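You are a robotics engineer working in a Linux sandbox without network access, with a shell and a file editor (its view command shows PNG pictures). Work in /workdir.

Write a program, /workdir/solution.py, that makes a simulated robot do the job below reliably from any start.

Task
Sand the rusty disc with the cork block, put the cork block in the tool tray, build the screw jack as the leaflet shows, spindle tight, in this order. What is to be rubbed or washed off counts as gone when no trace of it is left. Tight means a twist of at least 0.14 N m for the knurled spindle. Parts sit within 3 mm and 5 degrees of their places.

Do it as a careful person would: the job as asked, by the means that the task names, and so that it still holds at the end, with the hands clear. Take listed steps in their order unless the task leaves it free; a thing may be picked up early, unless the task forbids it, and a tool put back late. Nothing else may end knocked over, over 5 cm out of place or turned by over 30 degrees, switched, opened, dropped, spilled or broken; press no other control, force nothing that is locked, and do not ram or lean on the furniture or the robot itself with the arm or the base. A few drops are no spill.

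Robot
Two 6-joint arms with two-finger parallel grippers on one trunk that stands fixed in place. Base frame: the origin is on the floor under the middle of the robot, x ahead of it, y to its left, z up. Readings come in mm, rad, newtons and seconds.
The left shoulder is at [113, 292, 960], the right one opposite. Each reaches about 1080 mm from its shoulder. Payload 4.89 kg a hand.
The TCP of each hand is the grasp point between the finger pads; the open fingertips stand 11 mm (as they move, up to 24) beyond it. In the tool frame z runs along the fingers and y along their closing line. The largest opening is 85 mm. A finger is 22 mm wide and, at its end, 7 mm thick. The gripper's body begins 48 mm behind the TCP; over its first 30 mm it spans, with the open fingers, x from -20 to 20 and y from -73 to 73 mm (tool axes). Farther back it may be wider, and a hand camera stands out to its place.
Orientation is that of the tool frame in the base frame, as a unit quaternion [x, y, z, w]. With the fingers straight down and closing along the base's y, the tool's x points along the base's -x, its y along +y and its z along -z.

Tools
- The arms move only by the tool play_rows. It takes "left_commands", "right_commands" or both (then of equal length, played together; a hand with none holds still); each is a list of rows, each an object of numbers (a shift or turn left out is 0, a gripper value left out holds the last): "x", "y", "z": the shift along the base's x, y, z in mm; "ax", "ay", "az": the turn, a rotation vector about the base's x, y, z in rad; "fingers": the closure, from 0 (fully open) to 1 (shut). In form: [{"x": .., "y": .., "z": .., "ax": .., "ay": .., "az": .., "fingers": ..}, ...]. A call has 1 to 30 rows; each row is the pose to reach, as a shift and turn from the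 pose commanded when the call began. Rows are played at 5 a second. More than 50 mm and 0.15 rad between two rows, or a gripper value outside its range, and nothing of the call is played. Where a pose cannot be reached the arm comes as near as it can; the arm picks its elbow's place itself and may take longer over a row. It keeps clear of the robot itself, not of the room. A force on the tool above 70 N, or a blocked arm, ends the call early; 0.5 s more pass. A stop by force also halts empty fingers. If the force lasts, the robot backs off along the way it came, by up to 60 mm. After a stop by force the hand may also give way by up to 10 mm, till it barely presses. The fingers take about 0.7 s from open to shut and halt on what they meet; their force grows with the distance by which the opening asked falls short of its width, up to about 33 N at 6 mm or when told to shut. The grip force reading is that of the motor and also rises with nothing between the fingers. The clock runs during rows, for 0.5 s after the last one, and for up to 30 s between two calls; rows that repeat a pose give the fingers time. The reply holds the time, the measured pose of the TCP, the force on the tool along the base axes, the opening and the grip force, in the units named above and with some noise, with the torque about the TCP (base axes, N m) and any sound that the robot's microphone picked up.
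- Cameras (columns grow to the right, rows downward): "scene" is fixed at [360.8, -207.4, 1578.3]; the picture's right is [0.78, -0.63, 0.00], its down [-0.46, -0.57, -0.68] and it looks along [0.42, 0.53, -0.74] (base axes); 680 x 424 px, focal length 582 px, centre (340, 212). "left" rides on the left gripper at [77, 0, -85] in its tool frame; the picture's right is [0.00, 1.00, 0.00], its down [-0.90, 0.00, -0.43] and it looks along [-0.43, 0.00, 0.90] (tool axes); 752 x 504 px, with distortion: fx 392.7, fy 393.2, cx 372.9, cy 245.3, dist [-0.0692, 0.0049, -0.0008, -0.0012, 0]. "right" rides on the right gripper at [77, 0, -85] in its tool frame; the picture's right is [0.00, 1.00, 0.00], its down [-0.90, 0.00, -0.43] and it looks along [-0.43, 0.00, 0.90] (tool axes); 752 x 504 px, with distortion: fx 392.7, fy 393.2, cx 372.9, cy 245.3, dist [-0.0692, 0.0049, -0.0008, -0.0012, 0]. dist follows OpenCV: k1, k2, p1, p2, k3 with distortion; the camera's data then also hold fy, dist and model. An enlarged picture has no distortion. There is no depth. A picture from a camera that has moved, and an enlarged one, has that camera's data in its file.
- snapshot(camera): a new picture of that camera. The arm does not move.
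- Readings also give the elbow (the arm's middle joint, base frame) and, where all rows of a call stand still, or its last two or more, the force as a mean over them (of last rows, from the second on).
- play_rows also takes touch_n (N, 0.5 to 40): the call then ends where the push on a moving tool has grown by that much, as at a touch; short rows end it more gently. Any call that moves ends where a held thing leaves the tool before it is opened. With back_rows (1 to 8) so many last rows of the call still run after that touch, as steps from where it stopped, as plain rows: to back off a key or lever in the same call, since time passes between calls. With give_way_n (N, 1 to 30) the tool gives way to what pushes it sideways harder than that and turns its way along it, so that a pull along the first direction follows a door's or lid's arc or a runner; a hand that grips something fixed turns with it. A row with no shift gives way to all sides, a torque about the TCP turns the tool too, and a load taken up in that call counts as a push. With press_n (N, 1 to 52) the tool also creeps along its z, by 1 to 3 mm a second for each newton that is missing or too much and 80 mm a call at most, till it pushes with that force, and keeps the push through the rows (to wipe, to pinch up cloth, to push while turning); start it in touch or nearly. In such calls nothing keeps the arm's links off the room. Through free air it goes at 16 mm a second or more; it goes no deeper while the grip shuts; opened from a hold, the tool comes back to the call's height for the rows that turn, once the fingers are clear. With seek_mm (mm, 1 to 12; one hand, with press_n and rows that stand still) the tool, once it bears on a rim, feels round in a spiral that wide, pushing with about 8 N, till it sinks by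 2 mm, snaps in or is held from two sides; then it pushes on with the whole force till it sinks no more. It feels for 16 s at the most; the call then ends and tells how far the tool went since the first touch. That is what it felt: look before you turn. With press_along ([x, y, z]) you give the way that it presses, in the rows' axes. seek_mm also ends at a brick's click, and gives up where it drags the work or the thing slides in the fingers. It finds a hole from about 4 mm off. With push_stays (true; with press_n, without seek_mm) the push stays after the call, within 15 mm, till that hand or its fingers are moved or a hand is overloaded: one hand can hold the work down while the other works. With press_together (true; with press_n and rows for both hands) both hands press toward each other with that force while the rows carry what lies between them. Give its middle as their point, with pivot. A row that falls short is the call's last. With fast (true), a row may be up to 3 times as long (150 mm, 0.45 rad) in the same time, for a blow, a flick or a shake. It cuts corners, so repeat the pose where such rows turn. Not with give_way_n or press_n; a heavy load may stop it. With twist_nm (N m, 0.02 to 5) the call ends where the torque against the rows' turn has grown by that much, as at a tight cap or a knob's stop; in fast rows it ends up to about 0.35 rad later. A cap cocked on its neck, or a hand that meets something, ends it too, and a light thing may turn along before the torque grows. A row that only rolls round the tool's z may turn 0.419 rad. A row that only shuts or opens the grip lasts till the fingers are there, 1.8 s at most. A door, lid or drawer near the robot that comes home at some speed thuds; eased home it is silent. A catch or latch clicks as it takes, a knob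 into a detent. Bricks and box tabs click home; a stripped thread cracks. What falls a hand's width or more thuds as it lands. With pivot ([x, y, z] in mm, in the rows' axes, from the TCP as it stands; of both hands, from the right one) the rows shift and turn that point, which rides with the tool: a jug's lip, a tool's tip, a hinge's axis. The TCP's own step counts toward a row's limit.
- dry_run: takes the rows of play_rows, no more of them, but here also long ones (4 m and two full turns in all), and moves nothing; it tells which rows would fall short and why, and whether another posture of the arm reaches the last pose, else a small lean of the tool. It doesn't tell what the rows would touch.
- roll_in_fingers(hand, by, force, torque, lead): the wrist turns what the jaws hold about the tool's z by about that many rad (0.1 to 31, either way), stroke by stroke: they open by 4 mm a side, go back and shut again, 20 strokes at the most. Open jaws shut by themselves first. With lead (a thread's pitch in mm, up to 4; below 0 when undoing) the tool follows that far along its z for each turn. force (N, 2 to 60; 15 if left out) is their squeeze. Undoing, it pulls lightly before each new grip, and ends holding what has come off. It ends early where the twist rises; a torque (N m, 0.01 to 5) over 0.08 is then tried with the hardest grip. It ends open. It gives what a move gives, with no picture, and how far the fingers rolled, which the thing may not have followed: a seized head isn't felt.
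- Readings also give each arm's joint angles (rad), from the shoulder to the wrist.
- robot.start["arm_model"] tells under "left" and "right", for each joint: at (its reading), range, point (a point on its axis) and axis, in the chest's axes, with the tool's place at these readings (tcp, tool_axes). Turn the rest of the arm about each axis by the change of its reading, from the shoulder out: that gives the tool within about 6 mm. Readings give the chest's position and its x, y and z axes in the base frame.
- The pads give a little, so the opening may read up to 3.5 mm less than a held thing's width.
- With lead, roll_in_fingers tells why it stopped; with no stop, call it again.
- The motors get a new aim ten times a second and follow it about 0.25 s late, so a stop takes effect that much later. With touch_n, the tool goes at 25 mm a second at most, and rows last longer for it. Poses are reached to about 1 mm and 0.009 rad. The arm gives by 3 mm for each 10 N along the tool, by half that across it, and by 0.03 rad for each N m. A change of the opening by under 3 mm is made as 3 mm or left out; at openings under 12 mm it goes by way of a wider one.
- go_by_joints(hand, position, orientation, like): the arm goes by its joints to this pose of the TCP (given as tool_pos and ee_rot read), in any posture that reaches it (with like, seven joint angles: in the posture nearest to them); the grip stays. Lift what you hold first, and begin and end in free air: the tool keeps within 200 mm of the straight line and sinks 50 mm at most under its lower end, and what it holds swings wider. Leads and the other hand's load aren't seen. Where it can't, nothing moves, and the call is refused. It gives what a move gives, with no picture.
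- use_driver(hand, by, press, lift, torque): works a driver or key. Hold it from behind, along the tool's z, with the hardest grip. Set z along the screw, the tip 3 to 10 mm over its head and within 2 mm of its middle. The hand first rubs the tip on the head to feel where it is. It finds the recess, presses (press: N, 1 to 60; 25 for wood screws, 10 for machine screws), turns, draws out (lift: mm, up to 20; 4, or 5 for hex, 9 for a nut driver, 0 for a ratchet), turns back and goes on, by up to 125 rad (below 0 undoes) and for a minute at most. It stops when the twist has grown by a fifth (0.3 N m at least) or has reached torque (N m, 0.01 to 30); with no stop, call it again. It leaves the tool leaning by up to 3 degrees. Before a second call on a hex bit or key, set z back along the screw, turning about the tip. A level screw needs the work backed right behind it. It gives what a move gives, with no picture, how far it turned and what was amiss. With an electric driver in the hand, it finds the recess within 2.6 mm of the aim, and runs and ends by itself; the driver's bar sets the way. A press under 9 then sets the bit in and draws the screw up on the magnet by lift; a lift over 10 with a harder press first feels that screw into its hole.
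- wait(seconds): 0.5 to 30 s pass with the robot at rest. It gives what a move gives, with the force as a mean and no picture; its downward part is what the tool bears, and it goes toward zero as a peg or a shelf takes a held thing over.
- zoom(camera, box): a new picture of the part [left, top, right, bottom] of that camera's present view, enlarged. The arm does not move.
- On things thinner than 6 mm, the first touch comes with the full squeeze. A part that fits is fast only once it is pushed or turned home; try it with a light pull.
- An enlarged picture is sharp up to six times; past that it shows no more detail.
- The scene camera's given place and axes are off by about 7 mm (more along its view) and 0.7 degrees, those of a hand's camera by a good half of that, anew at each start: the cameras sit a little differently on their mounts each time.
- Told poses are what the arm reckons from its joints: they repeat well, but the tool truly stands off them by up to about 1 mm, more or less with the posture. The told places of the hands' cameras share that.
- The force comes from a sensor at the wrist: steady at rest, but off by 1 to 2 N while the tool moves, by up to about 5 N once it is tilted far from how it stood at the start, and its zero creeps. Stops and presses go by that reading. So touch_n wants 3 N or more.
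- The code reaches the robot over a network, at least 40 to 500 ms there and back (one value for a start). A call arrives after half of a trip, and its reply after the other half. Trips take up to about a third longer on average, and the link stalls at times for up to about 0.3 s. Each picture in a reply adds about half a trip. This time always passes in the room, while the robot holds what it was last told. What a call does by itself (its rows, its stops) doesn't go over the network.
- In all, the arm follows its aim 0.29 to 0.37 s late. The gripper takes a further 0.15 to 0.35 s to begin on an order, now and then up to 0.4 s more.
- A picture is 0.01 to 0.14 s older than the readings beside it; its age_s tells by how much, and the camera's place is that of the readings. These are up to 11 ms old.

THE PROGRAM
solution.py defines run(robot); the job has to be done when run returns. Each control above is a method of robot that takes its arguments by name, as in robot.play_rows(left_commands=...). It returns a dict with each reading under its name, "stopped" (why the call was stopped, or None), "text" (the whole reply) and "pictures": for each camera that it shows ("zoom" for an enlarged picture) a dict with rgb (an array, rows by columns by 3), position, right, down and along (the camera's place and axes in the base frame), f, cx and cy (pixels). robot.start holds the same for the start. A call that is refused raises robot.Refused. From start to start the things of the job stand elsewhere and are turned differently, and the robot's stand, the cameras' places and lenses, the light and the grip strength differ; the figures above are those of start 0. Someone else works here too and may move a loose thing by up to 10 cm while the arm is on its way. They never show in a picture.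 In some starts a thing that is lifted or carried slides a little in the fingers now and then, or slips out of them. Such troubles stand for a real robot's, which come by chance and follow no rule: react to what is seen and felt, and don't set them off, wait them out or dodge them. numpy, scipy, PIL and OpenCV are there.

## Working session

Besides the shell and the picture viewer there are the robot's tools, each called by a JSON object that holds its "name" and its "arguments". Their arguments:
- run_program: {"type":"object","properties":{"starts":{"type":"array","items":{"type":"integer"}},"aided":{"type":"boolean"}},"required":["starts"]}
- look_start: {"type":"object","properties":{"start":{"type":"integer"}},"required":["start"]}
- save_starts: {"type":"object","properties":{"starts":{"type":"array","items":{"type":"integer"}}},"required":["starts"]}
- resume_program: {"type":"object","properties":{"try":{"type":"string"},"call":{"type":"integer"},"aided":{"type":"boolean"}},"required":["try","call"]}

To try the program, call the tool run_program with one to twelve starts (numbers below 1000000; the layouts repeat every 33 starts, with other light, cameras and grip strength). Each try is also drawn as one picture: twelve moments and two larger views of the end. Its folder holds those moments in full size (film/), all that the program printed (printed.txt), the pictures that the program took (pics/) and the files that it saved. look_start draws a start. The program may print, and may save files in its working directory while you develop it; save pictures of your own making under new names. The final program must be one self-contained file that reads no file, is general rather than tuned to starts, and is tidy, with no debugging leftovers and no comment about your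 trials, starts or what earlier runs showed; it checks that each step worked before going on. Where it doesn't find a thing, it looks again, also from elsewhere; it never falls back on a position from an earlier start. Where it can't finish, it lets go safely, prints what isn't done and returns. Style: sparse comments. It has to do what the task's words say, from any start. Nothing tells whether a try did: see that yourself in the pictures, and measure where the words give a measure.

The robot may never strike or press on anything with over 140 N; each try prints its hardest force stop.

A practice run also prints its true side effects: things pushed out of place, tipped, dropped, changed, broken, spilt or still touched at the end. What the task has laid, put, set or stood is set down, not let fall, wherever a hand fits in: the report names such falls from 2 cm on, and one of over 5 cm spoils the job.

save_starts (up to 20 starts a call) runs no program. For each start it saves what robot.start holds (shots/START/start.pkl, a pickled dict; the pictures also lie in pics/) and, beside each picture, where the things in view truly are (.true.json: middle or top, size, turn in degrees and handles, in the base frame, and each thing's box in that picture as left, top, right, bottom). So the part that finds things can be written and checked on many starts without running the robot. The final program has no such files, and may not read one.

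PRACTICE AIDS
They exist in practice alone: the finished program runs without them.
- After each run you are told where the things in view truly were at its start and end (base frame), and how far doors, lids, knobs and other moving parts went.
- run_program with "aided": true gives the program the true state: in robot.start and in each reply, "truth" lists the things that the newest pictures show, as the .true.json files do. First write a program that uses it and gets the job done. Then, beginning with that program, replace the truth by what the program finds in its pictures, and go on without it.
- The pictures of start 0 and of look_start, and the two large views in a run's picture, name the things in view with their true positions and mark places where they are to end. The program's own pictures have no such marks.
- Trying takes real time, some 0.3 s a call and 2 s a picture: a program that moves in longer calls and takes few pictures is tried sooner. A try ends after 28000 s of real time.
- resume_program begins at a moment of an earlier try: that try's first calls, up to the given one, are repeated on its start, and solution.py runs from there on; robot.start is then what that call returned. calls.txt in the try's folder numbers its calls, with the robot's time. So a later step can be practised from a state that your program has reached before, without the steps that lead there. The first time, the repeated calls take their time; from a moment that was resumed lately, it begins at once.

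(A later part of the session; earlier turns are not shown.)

```bash
cd /workdir; cat dev/src/h_job.py
```

```text
STROKE = (18.0, 6.0)
TWIST = 0.25


class Job(Scene):
    def __init__(self, robot):
        super().__init__(robot)
        self.sanded = self.tight = False
        self.snags, self.mishaps = [], 0

    def planner(self, name=None):
        return Planner(self.arm, self.obstacles(name), self.snags)

    def go_near(self, position, axes, gap=None):
        self.travel(self.arm.kinematics.joints(position, axes), gap)

    def clear_off(self):
        """Moves the hand up or back, whichever has more room; gives why it was stopped, if both were."""
        arm, planner = self.arm, self.planner()
        ways = [UP] if self.load is not None else [-arm.axes[:, 2], unit(UP - arm.axes[:, 2]), UP]

        def crowding(way):
            rooms = np.array([planner.room(arm.position + far * way, arm.axes, arm.gap) for far in (8, 20, 35, 50)])
            return np.exp(-np.maximum(rooms, -10) / 4).sum()

        for way in sorted(ways, key=crowding):
            stopped = arm.line(arm.position + 50 * way, touch_n=10)
            if not stopped:
                break
        return stopped

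    def recheck_load(self, view):
        """Notes where the thing has slid by more than the camera errs; rounded edges make it seem farther off."""
        expected, axes = self.held(), self.arm.axes
        ray = unit(expected.position - view.eye)
        score, thing = fit_in_hand(expected.at(expected.position + 1.5 * ray), view, axes)
        shift = thing.position - 1.5 * ray - expected.position
        errors = [abs(shift @ ray) / 4.5, np.linalg.norm(np.cross(shift, ray)) / 1.6,
                  np.linalg.norm(turn_between(expected.axes, thing.axes)) / 0.08]
        LOG("inhand", expected.name, score, np.array(errors), shift @ axes, np.degrees(turn_between(expected.axes, thing.axes) @ axes)[1])
        if score > 0.35 and max(errors) > 1:
            likely, doubt = np.diag([1.5, 1.5, 5.0]) ** 2, 0.2 * np.eye(3) + 4 * np.outer(ray, ray)
            shift = likely @ np.linalg.solve(likely + doubt, shift)
            self.load = Thing(thing.name, self.load.position + shift @ axes, axes.T @ thing.axes)

    def pick(self, name, errands, holds=HOLDS):
        """Takes a thing so that it can be brought to one goal of each errand; False where no hold serves."""
        watched = [n for n in LOOSE if n == name or (n in self.things and not self.on_jack(n))]
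        for _ in range(4):
            plan = self.planner(name).choose(self.things[name], holds[name], [errand() for errand in errands])
            if plan is None:
                return False
            hold, pose, gap = plan
            position, axes = hand_for(hold.load, pose)
            self.go_near(position - STANDOFF * axes[:, 2], axes, gap)
            view = self.snapshot()
            moved = [n for n in watched if not self.update(n, view)]
            if not moved:
                break
            for other in moved:
                self.find(other, self.things[other].position)
            stayed = name in moved and np.linalg.norm(self.things[name].position - pose.position) < 3
            watched = [] if stayed else [name]
        else:
            raise Trouble(f"the {name} is not where it was seen")
        thing = self.things[name]
        pose = min(alike(thing), key=lambda p: np.linalg.norm(turn_between(pose.axes, p.axes)))
        position, axes = hand_for(hold.load, pose)
        LOG("pick", name, "cost", hold.cost, "gap", gap, "z", axes[:, 2], "at", thing.position, thing.axis)
        self.missing[name] = thing.position
        self.snags.append((position, axes))
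        self.check(self.arm.line(position - 8 * axes[:, 2], axes, step=5, touch_n=6))
        if not self.arm.line(position, axes, step=3, rest=1, touch_n=6):
            self.arm.settle(position, axes)
        if np.linalg.norm(position - self.arm.position) > 2.5:
            raise Trouble(f"the fingers do not get around the {name}")
        self.arm.grip(0)
        if abs(self.arm.gap - hold.width + 1) > 3.5:
            self.arm.grip(gap)
            raise Trouble(f"the fingers did not close on the {name}")
        del self.things[name], self.missing[name], self.snags[-1]
        self.mishaps = 0
        self.width, self.load = hold.width, hold.load.at(hold.load.position + (position - self.arm.position) @ axes * [1, 0, 1])
        self.check(self.arm.line(position + 40 * UP, axes, rest=1))
        self.recheck_load(self.snapshot())
        return True

    def lower(self, errand, carrier=None):
        """Brings the held thing down on one of the errand's goals until it touches, and gives that pose."""
        for _ in range(4):
            _, goal = self.planner().way_to_put(self.load, self.width, errand(), self.arm.q)
            if goal is None:
                raise Misheld(f"the {self.load.name} cannot be brought there as it is held")
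            position, axes = hand_for(self.load, goal.pose)
            self.go_near(position + (goal.entry + 28) * UP, axes)
            view = self.snapshot()
            self.recheck_load(view)
            if carrier and not self.update(carrier, view, 3.0 if carrier == "tray" else 0.5):
                if carrier == "tray":
                    self.find(carrier, self.things[carrier].position)
                    continue
            goal = min(errand(), key=lambda g: np.linalg.norm(g.pose.position - goal.pose.position)
                       + 100 * np.linalg.norm(turn_between(g.pose.axes, goal.pose.axes)))
            LOG("lower", self.load.name, "shift", hand_for(self.load, goal.pose)[0] - position, "z", axes[:, 2])
            if np.linalg.norm(turn_between(axes, hand_for(self.load, goal.pose)[1])) < 0.06:
                break
        position, axes = hand_for(self.load, goal.pose)
        above = position + (goal.entry + 5) * UP
        if not self.arm.line(above, axes, step=5, rest=1, touch_n=6):
            self.arm.settle(above, axes)
            self.arm.line(position - 8 * UP, axes, step=1.5, touch_n=5)
        self.check()
        LOG("touch", self.arm.position - position, self.arm.force)
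        return goal.pose

    def release(self):
        thing, self.load = self.held(), None
        self.things[thing.name], self.missing[thing.name] = thing, thing.position
        self.arm.grip(min(self.width + 12, OPEN))
        self.check(self.clear_off())
        self.confirm(thing)

    def free_places(self, name):
        """Goals on the open table, from where the thing is easy to take again."""
        room, others, planner, sites, goals = self.room[0], self.others(name), self.planner(name), [], []
        near = self.things[name].position if name in self.things else self.held().position
        for point in room.place(lattice(50, 280, 25) + [-85, 100, 0]):
            space = min(other.distance(point + np.outer([5, 20, 40], UP)).min() for other in others)
            if space > 40:
                sites.append((np.linalg.norm(point - near) / 400 + max(70 - space, 0) / 15, point))
        for height, axes, cost, holds in LAYS[name]:
            options = (Goal(Thing(name, point + height * UP, spin), cost=cost + more)
                       for more, point in sorted(sites, key=first) for spin in spins(12, axes=axes))
            goals += islice((goal for goal in options if any(
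                way[0] < 1.2 for hold in holds for way in planner.ways_to_take(goal.pose, hold))), 80)
        return goals

    def set_down(self):
        name = self.load.name
        places = self.free_places(name)
        self.lower(lambda: places)
        self.release()

    def shift(self, name):
        """Moves a thing to a free place."""
        places = self.free_places(name)
        if not self.pick(name, [lambda: places], SHIFTS):
            return False
        self.set_down()
        return True

    def drag(self, name):
        """Draws a thing that no hold reaches toward open table, under the shut fingertips."""
        thing, others, shifts = self.things[name], self.others(name) + self.room[1:], []
        outline = thing.place(thing.shape.edges[:, :3])

        def space(shift):
            return min(other.distance(outline + shift).min() for other in others)

        for far, angle in product((20, 40, 60), np.radians(range(0, 360, 15))):
            shift = far * level(angle)
            x, y, _ = self.room[0].local(thing.position + shift)
            if x > -170 and y > -270 and all(space(part * shift) > min(space(0), 1) - 1.5 for part in np.arange(1, 7) / 6):
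                shifts.append(shift)
        shifts.sort(key=lambda shift: -min(space(shift), 25) - np.linalg.norm(shift) / 10)
        plan = None if self.on_jack(name) else self.planner(name).way_to_drag(thing, shifts)
        if plan is None:
            return False
        shift, position, axes = plan
        LOG("drag", name, shift, position, axes[:, 2])
        self.go_near(position + 40 * UP, axes)
        self.arm.grip(0)
        self.missing[name] = thing.position
        self.arm.line(position - 5 * UP, axes, step=2, touch_n=3)
        if self.arm.position[2] < position[2] + 6:
            start = self.arm.position
            self.arm.play([(start + part * shift, axes) for part in np.r_[0, 0, np.linspace(0, 1, 20), 1]],
                          press_n=6, press_along=[0, 0, -1])
        self.check(self.arm.line(self.arm.position + 42 * UP))
        self.confirm(thing.at(thing.position + shift))
        return True

    def take(self, name, errands):
        """Takes a thing for the errands, after moving it or its neighbours where there is too little room."""
        if self.load is not None and self.load.name != name:
            self.set_down()
        for _ in range(4):
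            if self.load is not None or self.pick(name, errands):
                return
            if not any(self.shift(other) for other in self.in_the_way(name, errands)) and not self.drag(name):
                break
        self.missing[name] = self.things[name].position
        raise Trouble(f"there is no way to take the {name}")

    def in_the_way(self, name, errands):
        for other in ("spindle", "saddle", "ring", "block"):
            if other != name and other in self.things and not self.on_jack(other) and not (other == "block" and self.sanded):
                planner = Planner(self.arm, [thing for thing in self.obstacles(name) if thing.name != other])
                if planner.choose(self.things[name], HOLDS[name], [errand() for errand in errands]):
                    yield other
        yield name

    def sanding_places(self):
        disc = self.things["disc"]
        sway = [(x, y, 0) for x, y in corners(STROKE[0] + 2, STROKE[1] + 2)]
        return [Goal(Thing("block", disc.position + 19.5 * UP, axes), sway=sway) for axes in spins(24, axes=disc.axes)]

    def tray_places(self):
        tray, goals = self.things["tray"], []
        for x, y, angle in product((0, -8, 8, -16, 16, -26, 26), (0, -7, 7, -14, 14), (0, 0.22, -0.22, 0.45, -0.45, 1.57)):
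            feet = np.array([(*corner, 0) for corner in corners(40, 24)]) @ turn_z(angle).T + [x, y, 0]
            margin = ([59.8, 44.8] - abs(feet[:, :2])).min()
            goals += [Goal(Thing("block", tray.place([x, y, 20]), axes), cost=max(16 - margin, 0) / 10)
                      for axes in spins(2, axes=tray.axes @ turn_z(angle)) if margin > 4]
        return goals

    def bed(self):
        holder = self.things["holder"]
        return Thing("disc", holder.place(23.5 * UP), holder.axes)

    def bedded(self):
        disc = self.things.get("disc")
        return disc is not None and np.linalg.norm(disc.position - self.bed().position) < 3.5 and disc.axis[2] > 0.99

    def warmth_of_disc(self, q):
        self.travel(q)
        view = self.snapshot()
        if not self.update("disc", view, 1.0):
            self.confirm(self.things["disc"])
            if not self.bedded():
                raise Trouble("the disc has left its holder")
        points = self.things["disc"].place(spots(np.arange(2, 23, 2.5), 3.5))
        return sample(view.warmth(1.5), view.project(points))

    def regrip(self, block):
        """Takes the block higher up while it rests on the disc, as rubbing makes it creep between the fingers."""
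        tips = self.arm.spheres(self.arm.q, self.width)[:12, 2].min() - block.position[2] + 16
        LOG("tips", tips)
        if tips < 10:
            self.arm.grip(self.width + 10)
            self.arm.line(self.arm.position + (16 - tips) * UP, step=3, rest=1)
            self.arm.grip(0)
            self.load = Thing("block", (block.position - self.arm.position) @ self.arm.axes, self.arm.axes.T @ block.axes)

    def rub(self, rounds):
        goal = self.lower(self.sanding_places)
        position, axes = hand_for(self.load, goal)
        if abs(self.arm.position[2] - position[2]) > 5:
            raise Trouble("the block did not come to rest on the disc")
        phases = np.arange(1, 31) * 2 * np.pi / 30
        offsets = np.column_stack([STROKE[0] * np.sin(5 * phases), STROKE[1] * np.sin(phases), 0 * phases])
        for _ in range(rounds):
            self.regrip(goal)
            middle = np.r_[position[:2], self.arm.position[2]]
            self.check(self.arm.play([(middle + goal.axes @ offset, axes) for offset in offsets],
                                     press_n=12, press_along=[0, 0, -1]))
        self.check(self.arm.line(self.arm.position + 35 * UP, axes))

    def sand(self):
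        if self.sanded:
            return
        if not self.bedded():
            places = [Goal(pose, 4.0) for pose in alike(self.bed())]
            self.take("disc", [lambda: places])
            self.lower(lambda: places)
            self.release()
        self.take("block", [self.sanding_places, self.tray_places])
        if not self.bedded():
            raise Trouble("the disc does not lie in its holder")
        q = self.arm.viewpoint(self.things["disc"].position, 230, None, 0.15, -0.36, self.obstacles(), self.load)
        before = self.warmth_of_disc(q)
        for rounds in (3, 2, 2, 2, 3, 3, 3):
            self.rub(rounds)
            warmth = self.warmth_of_disc(q)
            LOG("rust", np.percentile(warmth, [5, 50, 95, 100]), np.percentile(before - warmth, [5, 50, 95, 100]))
            if np.median(warmth) < 0.3 and np.ptp(warmth) < 0.2 and np.percentile(before - warmth, 95) < 0.03:
                self.sanded = True
                return
            before = warmth
        raise Misheld("the rust does not come off")

    def stowed(self):
        if "block" not in self.things:
            return False
        block = self.things["block"]
        feet = self.things["tray"].local(block.place([(x, y, -16) for x, y in corners(40, 24)]))
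        LOG("stowed?", feet.mean(axis=0), abs(feet - 4 * UP).max(axis=0))
        return (abs(feet - 4 * UP) < [62, 47, 4]).all()

    def stow(self):
        if not self.stowed():
            self.take("block", [self.tray_places])
            self.lower(self.tray_places, "tray")
            self.release()
            if not self.stowed():
                raise Trouble("the block does not lie in the tray")

    def stands(self, name):
        return self.on_jack(name) and self.things[name].axis[2] > 0.99

    def seated(self, name):
        if not self.stands(name):
            return False
        thing = self.things[name]
        offset = thing.position - self.seat(name).position
        aside, high = (1.4, 1.0) if name == "disc" else (1.8, 2.5)
        LOG("seated?", name, offset, np.degrees(np.arccos(min(1,thing.axis[2]))))
        return np.hypot(*offset[:2]) < aside and abs(offset[2]) < high and thing.axis[2] > 0.997

    def insert(self, name):
        carrier, _, entry = SEATS[name]

        def places():
            seat = self.seat(name)
            return [Goal(pose, entry) for pose in alike(seat.at(seat.position + LET_GO.get(name, 0) * UP))]

        self.take(name, [places])
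        goal = self.lower(places, carrier)
        if name != "disc" and self.held().position[2] - goal.position[2] > 2.6:
            self.arm.play([(self.arm.position, self.arm.axes)] * 4, press_n=9, seek_mm=3, press_along=[0, 0, -1])
            self.check()
            LOG("seek", self.held().position - goal.position, self.arm.force)
            self.recheck_load(self.snapshot())
        if self.held().position[2] - goal.position[2] > 3.2 or abs(self.held().axis[2]) < 0.99:
            raise Trouble(f"the {name} did not go into its place")
        self.release()

    def screw(self):
        if self.tight:
            return
        if not self.stands("spindle"):
            self.insert("spindle")
        if not self.stands("spindle"):
            raise Trouble("the spindle does not stand in the body")
        spindle, seat = self.things["spindle"], self.seat("spindle")
        hold = next(top_holds("spindle", 40, -5))
        ways = self.planner("spindle").ways_to_take(seat.at(np.r_[seat.position[:2], spindle.position[2]]), hold)
        _, _, pose, gap = min(ways, key=first)
        position, axes = hand_for(hold.load, pose)
        self.go_near(position + 50 * UP, axes, gap)
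        self.check(self.arm.line(position, axes, step=5, rest=1, touch_n=6))
        self.arm.settle(position, axes)
        for _ in range(3):
            reply = self.arm.note(self.robot.roll_in_fingers(hand=self.arm.hand, by=31, lead=4, torque=TWIST))
            LOG("roll", reply["stopped"], reply.get("fingers rolled"), self.arm.position - position)
            if reply["stopped"]:
                break
        self.check(self.arm.line(self.arm.position + 55 * UP))
        self.confirm(spindle.at(np.r_[seat.position[:2], spindle.position[2] + self.arm.position[2] - 55 - position[2]]))
        self.tight = "torque asked" in (reply["stopped"] or "") and self.seated("spindle")
        if not self.tight:
            raise Trouble("the spindle is not home and tight")

    def stack(self, name):
        if not self.seated(name):
            self.insert(name)
            if not self.seated(name):
                raise Trouble(f"the {name} does not sit in its place")

    def review(self):
        for name in ("tray", "block", "disc"):
            self.confirm(self.things[name])
        self.stow()
        self.stack("disc")

    def back_off(self):
        if self.load is None and self.arm.gap < 10:
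            self.arm.grip(20)
        if self.room and clearance(self.arm.spheres(self.arm.q, self.arm.gap, self.load), self.obstacles()) < 25:
            self.clear_off()

    def attempt(self, step):
        for _ in range(8):
            try:
                self.check()
                for name, near in list(self.missing.items()):
                    self.find(name, near)
                if self.load is not None and self.mishaps > 1:
                    self.set_down()
                step()
                return True
            except (Trouble, self.robot.Refused) as trouble:
                print("Trying again:", trouble)
                self.mishaps += 2 if isinstance(trouble, Misheld) else 1
                self.back_off()
        return False

    def withdraw(self):
        if self.load is not None:
            self.missing = {}
            self.attempt(lambda: self.load is None or self.set_down())
        if self.room and self.load is None:
            self.missing = {}
            self.attempt(lambda: self.look(self.room[0].place([-60, 0, 15]), 400))


def run(robot):
    job = Job(robot)
    steps = [("find the things", job.survey),
             ("sand the disc", job.sand),
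             ("put the block in the tray", job.stow),
             ("screw the spindle in tight", job.screw),
             ("put the ring on the spindle", lambda: job.stack("ring")),
             ("put the saddle on the spindle", lambda: job.stack("saddle")),
             ("lay the disc in the saddle", lambda: job.stack("disc")),
             ("check the result", job.review)]
    while steps and job.attempt(steps[0][1]):
        LOG("done", steps[0][0])
        steps.pop(0)
    job.withdraw()
    print("Not done: " + "; ".join(title for title, _ in steps) if steps else "The job is done.")
```

```bash
cd /workdir; cat dev/src/g_scene.py dev/src/f_plan.py
```

```text
LOOSE = ("tray", "block", "saddle", "ring", "disc", "spindle")
AREA = lattice(196, 432, 4) + [-36, 92, 0]
OVERVIEW = [(-90, 230, 15), (-90, 30, 15), (-90, -170, 15)]

# For each part: what carries it, the height of its origin over that one's, and how deep it goes in or over.
SEATS = {"spindle": ("body", 84.0, 7.0), "ring": ("body", 97.5, 28.0), "saddle": ("body", 117.0, 17.0),
         "disc": ("saddle", 13.1, 3.0)}

# How far above its seat a part is let go: the spindle on the thread's start, the disc with the fingers on the rim.
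LET_GO = {"spindle": 15.7, "disc": 3.2}

# The likeness from which a match is believed.
CREDIBLE = {"rack": 0.6, "tray": 0.65, "block": 0.65, "disc": 0.7, "ring": 0.52, "saddle": 0.6, "spindle": 0.42}


def leeway(name):
    """How far a first guess may be off; the rack and the tray always stand flat on the table."""
    return (5, 5, 0.2, 1e-4, 1e-4, 0.3) if name in ("rack", "tray") else (5, 5, 3, 0.15, 0.15, 0.3)


def squared_up(thing, slight=0.08):
    """The pose with a slight tilt taken out, and with a round thing's y axis level."""
    up = thing.axes[2]
    if abs(up).max() > np.cos(slight) and (thing.name == "block" or abs(up).argmax() == 2):
        return thing.at(axes=thing.axes @ turn(unit(np.cross(up.round(), up) + 1e-12) * np.arccos(min(abs(up).max(), 1))))
    if thing.name == "block":
        return thing
    return thing.at(axes=lying(heading(thing.axis), np.arcsin(up[2])))


def facing(thing, direction):
    return thing if thing.axis @ direction > 0 else thing.at(axes=thing.axes @ DOWN)


class Scene:
    """What is known of the bench, and the looking that keeps it up to date."""

    def __init__(self, robot):
        self.robot = robot
        self.arms = [Arm(robot, hand) for hand in ("left", "right")]
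        self.mount, self.room, self.things = np.zeros(6), [], {}
        self.load, self.width, self.missing = None, 0.0, {}

    def others(self, name=None):
        return [thing for thing in self.things.values() if thing.name != name]

    def obstacles(self, name=None):
        return self.room + self.others(name)

    def held(self):
        return Thing(self.load.name, self.arm.position + self.arm.axes @ self.load.position,
                     self.arm.axes @ self.load.axes, self.load.shape)

    def check(self, stopped=None):
        if self.load is not None and self.arm.gap < self.width - 5:
            name, self.missing[self.load.name], self.load = self.load.name, self.held().position, None
            raise Trouble(f"the {name} slipped out of the fingers")
        if stopped:
            raise Trouble("a move was stopped: " + stopped[:120])

    def travel(self, q, gap=None):
        path = None if q is None else self.arm.route(q, self.obstacles(), gap or self.arm.gap, self.load)
        if path is None:
            raise Trouble("there is no free way for the arm")
        self.check(self.arm.follow(path, gap))

    def snapshot(self):
        return View(self.robot.snapshot(camera=self.arm.hand)["pictures"][self.arm.hand], self.arm.gap, self.mount)

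    def look(self, target, distance, spin=None, slant=0.0, row=-0.19, drawback=None):
        row, things = row if self.load is None else -0.42, self.obstacles()
        viewpoints = (self.arm.viewpoint(target, distance + more, spin, slant, row, things, self.load, drawback)
                      for more in (0, 40, 100))
        self.travel(next((q for q in viewpoints if q is not None), None), OPEN if self.load is None else None)
        view = self.snapshot()
        if self.load is not None:
            view.hide(self.held())
        return view

    def recalibrate(self, views):
        self.mount = calibrate(views)
        for view in views:
            view.set_mount(self.mount)
        return views

    def take_arm(self, target):
        """Works with the arm nearest to the target from now on, and parks the other."""
        self.arm, idle = sorted(self.arms, key=lambda arm: np.linalg.norm(target - arm.kinematics.base))
        park = idle.kinematics.joints(idle.kinematics.base + [350, 0, 190], tool_axes(0))
        self.check(idle.follow(idle.route(park, [], OPEN)))

    def find_body(self, aim):
        self.take_arm(aim)
        views = self.recalibrate([self.look(aim, *stand) for stand in
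                                  ((480, -1.3, 0.15), (560, 0, 0.75), (420, 0, 0), (480, 1.3, 0.15))])
        grid = aim + lattice(360, 360, 8)
        stances = [(grid + UP * z, spins(4, np.pi / 2)) for z in range(-120, 121, 15)]
        score, body = scan("body", views, stances, spread=(10, 10, 20, 0.001, 0.001, 0.3), reach=9)
        return (body, views) if score > 0.55 else (None, views)

    def survey(self):
        scene = View(self.robot.start["pictures"]["scene"])
        sight = scene.frame[:, 2]
        aim = scene.eye + sight * (self.robot.start["chest position"][2] - 200 - scene.eye[2]) / sight[2]
        aim[:2] *= min(1.0, 850 / np.hypot(*aim[:2]))
        for angle in (0, -0.35, 0.35, -0.7, 0.7):
            body, views = self.find_body(turn_z(angle) @ aim)
            if body and min(self.arms, key=lambda a: np.linalg.norm(body.position - a.kinematics.base)) is not self.arm:
                body, views = self.find_body(body.position)
            if body:
                break
        else:
            raise Trouble("the jack's body is not to be seen")
        stances = [(body.position + lattice(240, 240, 4), RESTS["holder"][0][1])]
        score, holder = scan("holder", views, stances, [body], shortlist=4000)
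        if score < 0.4:
            raise Trouble("the disc's holder is not to be seen")
        body = body.at(axes=max(spins(4, axes=body.axes), key=lambda a: (body.position - holder.position) @ a[:, 1]))
        self.room = [Thing("room", body.position, body.axes, ROOM),
                     *[Thing("leaflet", body.place([45, y, 0]), body.axes @ LEAFLET_AXES, LEAFLET) for y in (-100, 100)]]
        self.things = {"body": body, "holder": holder}
        overview = [self.look(body.place(point), 380) for point in OVERVIEW]
        close = [self.look(body.place([-10, -45, 35]), 215, spin, slant)
                 for spin, slant in ((-1.6, 0.2), (0, 0.75), (0, 0), (1.6, 0.2), (2.9, 0.2))]
        views = self.recalibrate(overview + close + views)
        for thing in (body, holder):
            stances = [(thing.position + lattice(12, 12, 3) + UP * z, [thing.axes]) for z in range(-15, 16, 3)]
            score, thing = scan(thing.name, views[:8], stances, self.others(thing.name), spread=(3, 3, 3, 1e-4, 1e-4, 0.1))
            LOG(thing.name, score, thing.position, self.mount)
            if score < 0.6:
                raise Trouble(f"the {thing.name} cannot be made out")
            self.things[thing.name] = thing
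        body, holder = self.things["body"], self.things["holder"]
        score, leaflet = find_leaflet(views, body)
        LOG("leaflet", score, body.local(leaflet.position))
        self.room = [self.room[0].at(body.position, body.axes), *([leaflet] if score > 0.4 else self.room[1:])]
        self.things["disc"] = Thing("disc", holder.place([0, 0, 23.5]), holder.axes)
        for name in ("rack", "tray", "block", "saddle", "ring", "spindle"):
            self.find(name, overview=overview)
        LOG("found", *[f"{n} {t.position.round(1)}" for n, t in self.things.items()])

    def stances(self, name, points):
        """Where a thing may rest over these points: on the table, on something flat, propped up or on the jack."""
        ground = np.column_stack([points[:, :2], np.full(len(points), self.room[0].position[2])])
        floors, others = np.zeros(len(points)), self.others(name)
        for height, other in product((4, 20, 28, 35), others if name in HOLDS else []):
            floors[other.distance(ground + (height - 1) * UP) < 0] = height
        stances = []
        for rests, widest in ((RESTS[name], np.inf), (PROPPED.get(name, []), SHAPES[name].extent)):
            for height, turns in rests:
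                positions = ground + np.outer(floors + height, UP)
                room = np.min([other.distance(positions) for other in [*others, *self.room[1:2]]], axis=0)
                stances.append((positions[(room > min(height / 2, 10) - 3) & (room < widest)], turns))
        if name in SEATS and SEATS[name][0] in self.things:
            stances.append((self.seat(name).position + np.outer(np.arange(0, 32, 3), UP), spins(1)))
        if name == "spindle":
            stances += [(self.things["body"].place(76 * UP) + np.outer(np.arange(21, 34, 3), axes[:, 2]), [axes])
                        for rise in (0.83, 1.1, 1.33) for axes in spins(16, axes=lying(0, rise))]
        return stances

    def matches(self, name, views, points):
        """The best match for a thing in its usual stance, then the best in any other."""
        usual, *rare = self.stances(name, points)
        for stances in ([usual], rare):
            yield scan(name, views, stances, self.others(name), spread=leeway(name))

    def seat(self, name):
        carrier, height, _ = SEATS[name]
        return Thing(name, self.things[carrier].place(height * UP), self.things["body"].axes)

    def on_jack(self, name):
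        if name not in self.things:
            return False
        offset = self.things["body"].local(self.things[name].position)
        return np.hypot(*offset[:2]) < 20 and offset[2] > 70

    def sweeps(self, near, overview):
        if near is not None:
            yield [self.look(np.r_[near[:2], self.room[0].position[2] + 15], 330, row=-0.1)]
        yield overview or [self.look(self.room[0].place(point), 380) for point in OVERVIEW]
        for x, slant, spin in ((-170, 0.45, 0), (-30, 0.1, None)):
            for y in (-230, -70, 90, 250, 400):
                yield [self.look(self.room[0].place([x, y, 15]), 270, spin, slant, row=-0.1)]

    def find(self, name, near=None, overview=None):
        self.things.pop(name, None)
        self.missing[name] = near
        for views in self.sweeps(near, overview):
            for score, thing in self.matches(name, views, self.room[0].place(AREA)):
                LOG("find", name, score, thing and thing.position, thing and thing.axes[2])
                if views is overview and score > CREDIBLE[name] + 0.07:
                    return self.note(thing, views)
                if score > CREDIBLE[name] / 2 and self.examine(thing):
                    return
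        raise Trouble(f"the {name} is not to be seen")

    def note(self, thing, views):
        """Notes a thing's pose, as lying flat where that suits the views about as well."""
        others, flat = self.others(thing.name), squared_up(thing, 0.26)
        on_saddle = thing.name == "disc" and self.on_jack("saddle")
        if on_saddle and np.linalg.norm(thing.position - self.seat("disc").position) < 5:
            flat = self.seat("disc")
        if abs(flat.axes[2]).max() > 0.9999:
            flat = fit(flat, views, others, (*leeway(thing.name)[:3], 1e-4, 1e-4, 0.1), reach=2)
            if likeness(flat, views, others) > likeness(thing, views, others) - 0.05:
                thing = flat
        self.things[thing.name] = squared_up(thing)
        self.missing.pop(thing.name, None)
        if on_saddle and self.on_jack("disc"):
            spread = (1.5, 1.5, 1.5, 1e-4, 1e-4, 0.1)
            self.things["saddle"] = fit(self.things["saddle"], views, self.others("saddle"), spread, reach=2)

    def look_around(self, thing):
        """Two close views of a thing, from different sides and past its neighbours."""
        views, others, skin = [], self.others(thing.name), thing.place(thing.shape.skin)
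        spin = wrap(heading(-self.arm.axes[:, 0]) - heading(thing.position - self.arm.kinematics.base))

        def drawback(eye):
            apart = [np.linalg.norm(unit(eye - thing.position) - unit(view.eye - thing.position)) for view in views]
            return 4 * (1 - in_sight(skin, eye, others).mean()) + 6 * max(0.5 - min(apart, default=1), 0)

        self.things[thing.name] = thing
        try:
            for side in (spin, spin - np.copysign(1.8, spin)):
                views.append(self.look(thing.position, 200, side, 0.4, -0.05, drawback))
        finally:
            self.missing.setdefault(thing.name, thing.position)
            del self.things[thing.name]
        return views

    def examine(self, thing):
        """Looks closely, and notes the thing if it is about where it is expected."""
        name, others, views = thing.name, self.others(thing.name), self.look_around(thing)
        found = fit(thing, views, others, leeway(name))
        score, found = max((likeness(found, views, others), found),
                           *self.matches(name, views, thing.position + lattice(21, 21, 3)), key=first)
        LOG("examine", name, score, found.position, found.position - thing.position, found.axes[2])
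        if score <= CREDIBLE[name]:
            return False
        self.note(found, views)
        if name == "disc":
            disc, top = facing(self.things[name], UP), thing.axis
            if disc.axis[2] > 0.7:
                top = UP if any(shows_groove(disc, view) for view in views) else -UP
            self.things[name] = facing(disc, top)
            LOG("face", self.things[name].axis)
        return True

    def confirm(self, thing):
        if not self.examine(thing):
            self.find(thing.name, thing.position)

    def update(self, name, view, play=3.0):
        """Corrects a thing's pose from one view; False where the view shows that it is no longer there."""
        thing, others = self.things[name], self.others(name) + ([self.held()] if self.load else [])
        if len(visible_outline(view, thing, others)[0]) < 0.3 * len(thing.shape.edges):
            return True
        tilt = 1e-4 if abs(thing.axes[2]).max() > 0.9999 and name != "spindle" else 0.03
        found = fit(thing, [view], others, (play, play, 0.05, tilt, tilt, play / 40), reach=play + 1)
        score = likeness(found, [view], others)
        LOG("update", name, score, found.position - thing.position)
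        if score < CREDIBLE.get(name, 0.6) - 0.12:
            return False
        self.things[name] = squared_up(found)
        return True


class Hold:
    """A way to hold a thing: the tool's axes in the thing's frame, and how far the fingertips pass a site on it."""

    def __init__(self, name, cost, site, axes, width, bite=0.0):
        tcp = site + axes[:, 2] * (bite - fingertip(width))
        self.cost, self.width, self.load = cost, width, Thing(name, -tcp @ axes, axes.T)


def leaning(lean, roll=0.0):
    return turn([0, lean, 0]) @ DOWN @ turn_z(roll)


def top_holds(name, width, lowest, leans=(0, 0.2, 0.38, 0.55, 0.75), offsets=(0,), frame=np.eye(3)):
    """Holds from above, in a frame on the thing, whose lowest fingertip corner is at a given height."""
    for lean, side, offset in product(leans, (1, -1), offsets):
        axes = leaning(side * lean)
        corner = [offset + side * np.interp(lean, (0, 0.2, 0.55, 1.1), (11, 6, 3, -3)), 0, lowest]
        if lean or side > 0:
            yield Hold(name, 4 * lean + abs(offset) / 15, frame @ (corner + 11 * side * axes[:, 0]), frame @ axes, width)


def spindle_holds():
    for lean, roll in product((0.78, 0.6, 0.95, 1.13, 0.43), (0, np.pi)):
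        yield Hold("spindle", 2 * abs(lean - 0.8) + roll / 3, 0 * UP, leaning(-lean, roll), 40, 11)
    yield from top_holds("spindle", 40, -5)


def spindle_shifts():
    """Holds that only serve to move the lying spindle out of a tight spot."""
    for roll in (0, np.pi):
        yield Hold("spindle", 0, 0 * UP, leaning(-np.pi / 2, roll), 40, 11)
        yield Hold("spindle", 1, 21 * UP, leaning(-np.pi / 2, roll), 12, 8)
        yield Hold("spindle", 0.5, 0 * UP, leaning(-np.pi / 2, roll + np.pi / 2), 16, -11.5)
        yield Hold("spindle", 1, 2.5 * UP, leaning(-np.pi / 2, roll + np.pi / 2), 67, 8)


LEANS = (0, 0.3, 0.55, 0.75, 0.95, 1.15)
SIDEWAYS = turn([np.pi / 2, 0, 0])
HOLDS = {
    "block": [*top_holds("block", 48, -2, offsets=(0, 12, -12, 24, -24))],
    "disc": [*top_holds("disc", 50, -1.5)],
    "ring": [*top_holds("ring", 32, -3)],
    "saddle": [*top_holds("saddle", 58, -3)],
    "spindle": [*spindle_holds()],
}
OVERTURNED = {name: [*top_holds(name, width, lowest, LEANS, frame=DOWN)]
              for name, width, lowest in (("block", 48, -5), ("disc", 50, -1.5), ("saddle", 58, -12))}
ON_SIDE = [[*top_holds("block", 32, -5, LEANS, frame=frame)] for frame in (SIDEWAYS, SIDEWAYS.T)]
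SHIFTS = {
    "block": [*top_holds("block", 48, -5, LEANS), *OVERTURNED["block"], *ON_SIDE[0], *ON_SIDE[1]],
    "disc": HOLDS["disc"] + OVERTURNED["disc"],
    "ring": HOLDS["ring"],
    "saddle": HOLDS["saddle"] + OVERTURNED["saddle"],
    "spindle": [*spindle_shifts(), *top_holds("spindle", 40, -5)],
}

# How a thing may be left on the table: its height, axes and cost, and the holds that are to take it next.
# One that lies the wrong way up is turned over by way of its edge, or first moved to where there is room for that.
LAYS = {
    "block": [(16, np.eye(3), 0, HOLDS["block"][:1]), (40, lying(0), 6, SHIFTS["block"][5:7]),
              (16, DOWN, 14, OVERTURNED["block"][5:6]),
              (24, SIDEWAYS.T, 14, ON_SIDE[0][5:6]), (24, SIDEWAYS, 14, ON_SIDE[1][5:6])],
    "disc": [(3.5, np.eye(3), 0, HOLDS["disc"][:1]), (25, lying(0), 6, HOLDS["disc"][-2:]),
             (3.5, DOWN, 14, OVERTURNED["disc"][5:6])],
    "ring": [(5.5, np.eye(3), 0, HOLDS["ring"][:1])],
    "saddle": [(14, np.eye(3), 0, HOLDS["saddle"][:1]), (25.8, lying(0, 0.37), 6, HOLDS["saddle"][-2:]),
               (28.2, lying(0, 0.15), 7, HOLDS["saddle"][-2:]), (14, DOWN, 14, OVERTURNED["saddle"][7:8])],
    "spindle": [(20, lying(0), 0, HOLDS["spindle"][:1]), (31, np.eye(3), 8, SHIFTS["spindle"][8:9])],
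}
STANDOFF = 70.0


def alike(thing):
    """The poses in which a thing looks the same."""
    turns = spins(2 if thing.name == "block" else 24)
    return [thing.at(axes=thing.axes @ spin) for spin in turns + (spins(24, axes=DOWN) if thing.name == "ring" else [])]


def hand_for(load, thing):
    axes = thing.axes @ load.axes.T
    return thing.position - axes @ load.position, axes


class Planner:
    """Weighs holds and goals by reach and room among things; snags are hand poses at which a grasp failed."""

    def __init__(self, arm, things, snags=()):
        self.arm, self.things, self.snags = arm, things, snags

    def room(self, position, axes, gap, load=None, more=()):
        q = self.arm.kinematics.joints(position, axes, 0.06)
        return -np.inf if q is None else clearance(self.arm.spheres(q, gap, load), [*self.things, *more])

    def effort(self, position, axes, start):
        q = self.arm.kinematics.joints(position, axes, 0.06) if axes[2, 2] < -0.3 else None
        if q is None:
            return np.inf, None
        return 0.12 * abs(q - start).max() + 3 * max(0.6 - q[2], 0) + 2 * max(abs(q[4] - np.pi / 2) - 0.7, 0), q

    def ways_to_take(self, thing, hold):
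        for pose in alike(thing):
            position, axes = hand_for(hold.load, pose)
            cost, q = self.effort(position, axes, self.arm.q)
            if q is None or self.room(position, axes, hold.width) < 0.8:
                continue
            cost += 3 * sum(np.linalg.norm(position - p) < 15 and abs(axes[:, 1] @ a[:, 1]) > 0.85 for p, a in self.snags)
            for slack in (16, 10, 6):
                gap = min(hold.width + slack, OPEN)
                way = [position - back * axes[:, 2] for back in (0, 12, 30, 50, STANDOFF)]
                if all(self.room(p, axes, gap, more=[thing]) > 0.8 for p in way):
                    ease = min(self.room(position + up * UP, axes, gap) for up in (5, 25, 50))
                    if ease > 0.8:
                        cost += max(6 - ease, 0) / 4 + max(15 - self.room(way[-1], axes, gap), 0) / 8
                        yield cost + 3 * abs(axes[2, 1]) + (16 - slack) / 8, q, pose, gap
                        break

    def way_to_put(self, load, width, goals, start):
        """The cheapest goal that a held thing can be brought to, with its cost."""
        options = [(goal.cost + self.effort(*hand_for(load, goal.pose), start)[0], goal) for goal in goals]
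        best = (np.inf, None)
        for cost, goal in sorted(options, key=first):
            if cost >= best[0]:
                break
            position, axes = hand_for(load, goal.pose)
            above, carried = position + (goal.entry + 28) * UP, None if goal.entry else load
            places = [above, *(position + 4 * UP + goal.pose.axes @ shift for shift in goal.sway)]
            if all(self.room(p, axes, gap, carried) > 2 for p in places for gap in (width, width + 12)):
                cost += max(12 - self.room(above, axes, width, carried), 0) / 6
                best = min(best, (cost, goal), key=first)
        return best

    def choose(self, thing, holds, errands):
        """The best (hold, pose, opening) that serves one goal of each errand, or None."""
        best = (np.inf, None)
        for hold in sorted(holds, key=lambda hold: hold.cost):
            if hold.cost > best[0]:
                break
            ways = list(self.ways_to_take(thing, hold))
            if ways:
                cost, q, pose, gap = min(ways, key=first)
                cost += hold.cost + sum(self.way_to_put(hold.load, hold.width, goals, q)[0] for goals in errands)
                best = min(best, (cost, (hold, pose, gap)), key=first)
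        return best[1]

    def way_to_drag(self, thing, shifts):
        """The first of the shifts by which the shut fingertips can draw a thing, with the hand's pose on its top."""
        column = thing.position + np.outer(np.arange(45, -5, -0.5), UP)
        top, tips, poses = column[np.argmax(thing.distance(column) < 0)], hand_spheres(0)[:, :3], []
        for lean, toward, yaw in product((0.1, 0.35, 0.6, 0.8), np.radians(range(0, 360, 45)), np.radians(range(0, 360, 20))):
            axes = tool_axes(yaw, lean, toward)
            position = top - axes @ tips[np.argmin(tips @ axes[2])]
            if all(self.room(position + up * UP, axes, 0) > 3 for up in (-2, 15, 40)):
                poses.append((position, axes))
        for shift, (position, axes) in product(shifts, poses):
            if all(self.room(position + part * shift + up * UP, axes, 0) > 3
                   for part, up in ((1, -2), (1, 40), (0.3, -2), (0.6, -2))):
                return shift, position, axes
        return None


class Goal:
    """A pose to bring a thing to; entry is how deep it goes in or over, and sway where it has to move about."""

    def __init__(self, pose, entry=0.0, cost=0.0, sway=((0, 0, 0),)):
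        self.pose, self.entry, self.cost, self.sway = pose, entry, cost, sway
```

{"name": "resume_program", "arguments": {"try": "029_start215", "call": 236}}

```text
start 215: the program ran to its end; ended at 1028 s after 188 calls; force stops 0; side effects: none; picture: runs/030_start215/film.png
truly, at the start (base frame, mm): cork block middle [649.0, -368.0, 756.0], turned 46.0 degrees; rusty disc middle [658.0, -551.0, 763.0], turned -45.0 degrees; tool tray top [538.0, -535.0, 744.0], turned -44.0 degrees; thrust ring middle [841.0, -296.0, 773.0], turned -148.0 degrees; jack saddle middle [744.0, -388.0, 754.0], turned -83.0 degrees; knurled spindle middle [943.0, -225.0, 760.0], turned 89.0 degrees; vice screw bar middle [682.0, 4.0, 846.0], turned to 0.0 degrees (shut 0.0, open 200.0); vice jaw middle [735.0, 57.0, 870.0], slid to 0.0 (shut 0.0, open 80.0); tool tray middle [538.0, -535.0, 747.0], turned -44.0 degrees; bottom left small parts cabinet drawer middle [470.0, -994.0, 1008.0], slid to 0.0 (shut 0.0, open 125.0)
truly, at the end (base frame, mm): cork block middle [543.0, -538.0, 760.0], turned 47.0 degrees; rusty disc middle [764.0, -466.0, 871.0], turned 143.0 degrees; tool tray top [538.0, -535.0, 744.0], turned -44.0 degrees; thrust ring middle [763.0, -466.0, 838.0], turned -147.0 degrees; jack saddle middle [764.0, -466.0, 857.0], turned -76.0 degrees; knurled spindle middle [764.0, -466.0, 826.0], turned 141.0 degrees; jack leaflet middle [870.0, -607.0, 873.0], turned -135.0 degrees; tool tray middle [538.0, -535.0, 747.0], turned -44.0 degrees
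truly, parts that move: vice screw bar turns from 0 (shut) to 200 (open) degrees: 0 at the start, 0 to 0 on the way, 0 at the end; vice jaw slides from 0 (shut) to 80 (open) mm: 0 at the start, 0 to 0 on the way, 0 at the end; bottom left small parts cabinet drawer slides from 0 (shut) to 125 (open) mm: 0 at the start, 0 to 0 on the way, 0 at the end
Trying again: there is no free way for the arm
Trying again: there is no free way for the arm
Trying again: there is no free way for the arm
Trying again: there is no free way for the arm
Trying again: there is no free way for the arm
Trying again: there is no free way for the arm
Trying again: there is no free way for the arm
Trying again: there is no free way for the arm
False
Trying again: there is no free way for the arm
Trying again: the disc slipped out of the fingers
Trying again: the fingers did not close on the disc
Trying again: the fingers did not close on the disc
True
```

```bash
cd /workdir; ls runs/030_start215; cut -c1-200 runs/030_start215/log.txt | head -80; head -c 1500 runs/030_start215/trace.txt
```

```text
calls.txt
film
film.png
log.txt
pics
printed.txt
s
solution.py
trace.txt
[2] find disc 0.90 [ 777.83 -529.31  743.41] [-0.19  0.11  0.97]
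[6] examine disc 0.75 [ 776.87 -528.55  750.96] [-0.96  0.76  7.55] [-0.28  0.21  0.94]
[6] face [-0.27  0.22 -0.94]
[6] drag disc [-51.96 -30.     0.  ] [ 773.39 -525.78  780.12] [ 0.    0.34 -0.94]
[15] examine disc 0.90 [ 747.03 -548.05  747.97] [22.13 10.5  -2.99] [-0.1   0.1   0.99]
[15] face [ 0. -0. -1.]
[15] drag disc [-51.96  30.     0.  ] [ 752.97 -556.41  776.11] [ 0.1 -0.  -1. ]
[20] PRINT Trying again: there is no free way for the arm
[24] find disc 0.97 [ 745.91 -542.25  742.98] [0.   0.02 1.  ]
[29] examine disc 0.85 [ 745.52 -542.75  748.49] [-0.38 -0.5   5.52] [-0.25 -0.01  0.97]
[29] face [ 0.21  0.14 -0.97]
[29] drag disc [-42.43  42.43   0.  ] [ 746.98 -543.25  777.17] [ 0.34 -0.   -0.94]
[29] PRINT Trying again: there is no free way for the arm
[29] drag disc [-42.43  42.43   0.  ] [ 746.98 -543.25  777.17] [ 0.34 -0.   -0.94]
[29] PRINT Trying again: there is no free way for the arm
[29] drag disc [-42.43  42.43   0.  ] [ 746.98 -543.25  777.17] [ 0.34 -0.   -0.94]
[29] PRINT Trying again: there is no free way for the arm
[29] drag disc [-42.43  42.43   0.  ] [ 746.98 -543.25  777.17] [ 0.34 -0.   -0.94]
[29] PRINT Trying again: there is no free way for the arm
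[29] drag disc [-42.43  42.43   0.  ] [ 746.98 -543.25  777.17] [ 0.34 -0.   -0.94]
[29] PRINT Trying again: there is no free way for the arm
[29] drag disc [-42.43  42.43   0.  ] [ 746.98 -543.25  777.17] [ 0.34 -0.   -0.94]
[29] PRINT Trying again: there is no free way for the arm
[29] drag disc [-42.43  42.43   0.  ] [ 746.98 -543.25  777.17] [ 0.34 -0.   -0.94]
[29] PRINT Trying again: there is no free way for the arm
[29] PRINT False
[33] examine tray 0.98 [ 538.78 -534.32  739.94] [ 0.33 -0.21  0.  ] [ 0. -0.  1.]
[37] examine block 0.93 [ 543.51 -537.57  759.59] [ 0.58 -0.22 -0.08] [ 0.02 -0.    1.  ]
[41] examine disc 0.89 [ 745.55 -542.86  748.09] [ 0.03 -0.11 -0.4 ] [-0.22 -0.11  0.97]
[41] face [ 0.21  0.13 -0.97]
[41] stowed? [ 0.79 -5.66  3.65] [41.1  30.19  0.35]
[41] drag disc [-42.43  42.43   0.  ] [ 747.01 -543.36  776.77] [ 0.34 -0.   -0.94]
[41] PRINT Trying again: there is no free way for the arm
[45] examine tray 0.94 [ 538.75 -534.32  740.15] [-0.03  0.01  0.21] [ 0. -0.  1.]
[49] examine block 0.95 [ 543.38 -537.51  759.8 ] [-0.04  0.16  0.21] [0.01 0.   1.  ]
[53] examine disc 0.85 [ 745.69 -542.77  748.17] [0.13 0.08 0.08] [-0.23  0.08  0.97]
[53] face [ 0.19  0.14 -0.97]
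[53] stowed? [ 0.79 -5.52  3.67] [41.12 30.06  0.33]
[53] drag disc [-42.43  42.43   0.  ] [ 747.14 -543.27  776.85] [ 0.34 -0.   -0.94]
[62] examine disc 0.20 [ 725.58 -522.92  755.78] [ 22.32 -22.58   7.61] [-0.51  0.01  0.86]
[64] find disc 0.95 [ 739.38 -533.51  742.12] [0.18 0.09 0.98]
[68] examine disc 0.84 [ 739.35 -533.11  748.71] [-0.03  0.4   6.6 ] [-0.27  0.06  0.96]
[68] face [ 0.19  0.19 -0.96]
[70] update disc 0.85 [ 0.53  0.83 -0.  ]
[70] pick disc cost 0.00 gap 66 z [ 0.17  0.14 -0.97] at [ 739.88 -532.28  748.71] [ 0.17  0.14 -0.97]
[78] inhand disc 0.67 [0.31 0.47 0.45] [-0.51 -0.66  1.35] -2.01
[79] PRINT Trying again: the disc slipped out of the fingers
[81] find disc 0.95 [ 722.86 -515.41  743.42] [0.11 0.07 0.99]
[85] examine disc 0.87 [ 721.5  -515.07  748.21] [-1.36  0.34  4.79] [-0.19  0.06  0.98]
[85] face [-0.  0.  1.]
[89] examine tray 0.96 [ 538.63 -534.24  740.09] [-0.11  0.09 -0.16] [ 0. -0.  1.]
[93] examine block 0.94 [ 543.23 -537.51  759.74] [-0.06  0.05 -0.17] [0.01 0.   1.  ]
[97] examine disc 0.89 [ 721.72 -514.65  746.97] [ 0.33  0.65 -2.66] [-0.14  0.11  0.98]
[97] face [-0.  0.  1.]
[97] stowed? [ 0.74 -5.58  3.8 ] [41.08 30.15  0.2 ]
[99] update tray 0.97 [-0.55  0.6   0.  ]
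[99] update disc 0.79 [ 0.09  0.04 -0.  ]
[99] pick disc cost 1.52 gap 66 z [ 0.02  0.37 -0.93] at [ 721.67 -514.93  748.71] [0. 0. 1.]
[106] PRINT Trying again: the fingers did not close on the disc
[109] find disc 0.97 [ 705.15 -498.05  744.81] [-0.02  0.04  1.  ]
[113] examine disc 0.89 [ 705.2  -498.36  747.57] [ 0.05 -0.3   2.76] [-0.16  0.09  0.98]
[113] face [0. 0. 1.]
[117] examine tray 0.94 [ 538.83 -534.35  739.95] [ 0.74 -0.71 -0.06] [0. 0. 1.]
[121] examine block 0.95 [ 543.22 -537.56  759.8 ] [ 0.03 -0.01 -0.01] [0. 0. 1.]
[125] examine disc 0.89 [ 705.16 -498.44  748.04] [-0.24  0.01  0.21] [-0.2   0.08  0.98]
[125] face [0. 0. 1.]
[125] stowed? [ 0.71 -5.39  3.88] [40.99 29.84  0.12]
[127] update disc 0.60 [ 0.91 -0.55  0.  ]
[127] pick disc cost 2.20 gap 66 z [ 0.49 -0.18 -0.85] at [ 706.06 -499.08  748.3 ] [0. 0. 1.]
[134] PRINT Trying again: the fingers did not close on the disc
[137] find disc 0.97 [ 710.62 -504.04  745.44] [ 0.03 -0.    1.  ]
[141] examine disc 0.86 [ 710.17 -503.95  747.5 ] [-0.45  0.09  2.06] [0.12 0.13 0.98]
[141] face [0. 0. 1.]
[145] examine tray 0.91 [ 538.82 -534.21  739.94] [-0.01  0.14  0.02] [0. 0. 1.]
[149] examine block 0.95 [ 543.21 -537.47  759.69] [-0.01  0.09 -0.12] [0. 0. 1.]
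[153] examine disc 0.87 [ 710.56 -504.06  747.01] [ 0.01 -0.44 -0.22] [-0.18  0.04  0.98]
[153] face [-0.12 -0.13  0.98]
[153] stowed? [ 0.66 -5.44  3.71] [40.96 29.93  0.29]
[153] drag disc [ 14.14 -14.14   0.  ] [ 712.02 -504.56  775.68] [ 0.34 -0.   -0.94]
[162] examine disc 0.86 [ 724.67 -518.71  747.49] [-0.04 -0.51  0.48] [-0.21 -0.01  0.98]
[1] play_rows {'right_commands': 2} cpu 0 589.9 [789.1, -476.5, 980.7] [0.9, 0.6, 0.4] [-0.07, 0.14, 0.02] 85.1 
[2] snapshot {'camera': 'right'} cpu 0 
[2] find disc 0.90 [ 777.83 -529.31  743.41] [-0.19  0.11  0.97]
[3] play_rows {'right_commands': 13} cpu 1 594.2 [752.9, -525.9, 840.2] [0.2, -0.4, 0.3] [0.05, 0.05, 0.02] 85.1 
[4] snapshot {'camera': 'right'} cpu 1 
[5] play_rows {'right_commands': 19} cpu 1 599.1 [789.3, -544.7, 849.6] [0.5, 0.0, 0.0] [0.0, 0.08, 0.0] 85.1 
[6] snapshot {'camera': 'right'} cpu 1 
[6] examine disc 0.75 [ 776.87 -528.55  750.96] [-0.96  0.76  7.55] [-0.28  0.21  0.94]
[6] face [-0.27  0.22 -0.94]
[6] drag disc [-51.96 -30.     0.  ] [ 773.39 -525.78  780.12] [ 0.    0.34 -0.94]
[7] play_rows {'right_commands': 5} cpu 6 606.0 [772.9, -525.4, 819.8] [0.9, 0.5, 0.5] [-0.06, 0.13, 0.05] 85.1 
[8] play_rows {'right_commands': 4} cpu 6 608.5 [773.1, -525.4, 820.1] [0.6, 0.7, 0.1] [-0.07, 0.09, 0.03] 0.0 
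[9] play_rows {'right_commands': 23, 'touch_n': 3} cpu 6 613.6 [773.4, -525.6, 781.1] [1.1, 0.9, 1.0] [-0.08, 0.16, 0.08] 0.0 ["stopped in row 22 (right hand): the force on the tool changed by as much as was asked; the commanded pose now lies on the row's line, as far along as the tool got"]
[10] play_rows {'right_commands': 23, 'press_n': 6, 'press_along': [0, 0, -1]} cpu 6 618.9 [721.4, -555.9, 773.5] [1.6, 1.3, 2.5] [-0.09, 0.16, 0.06] 0.0 
[11] play_rows {'right_commands': 5, 'touch_n': 20} cpu 6 621.4 [721.9, -556.0, 814.3] [0.9, 1.0, -0.9] 
```

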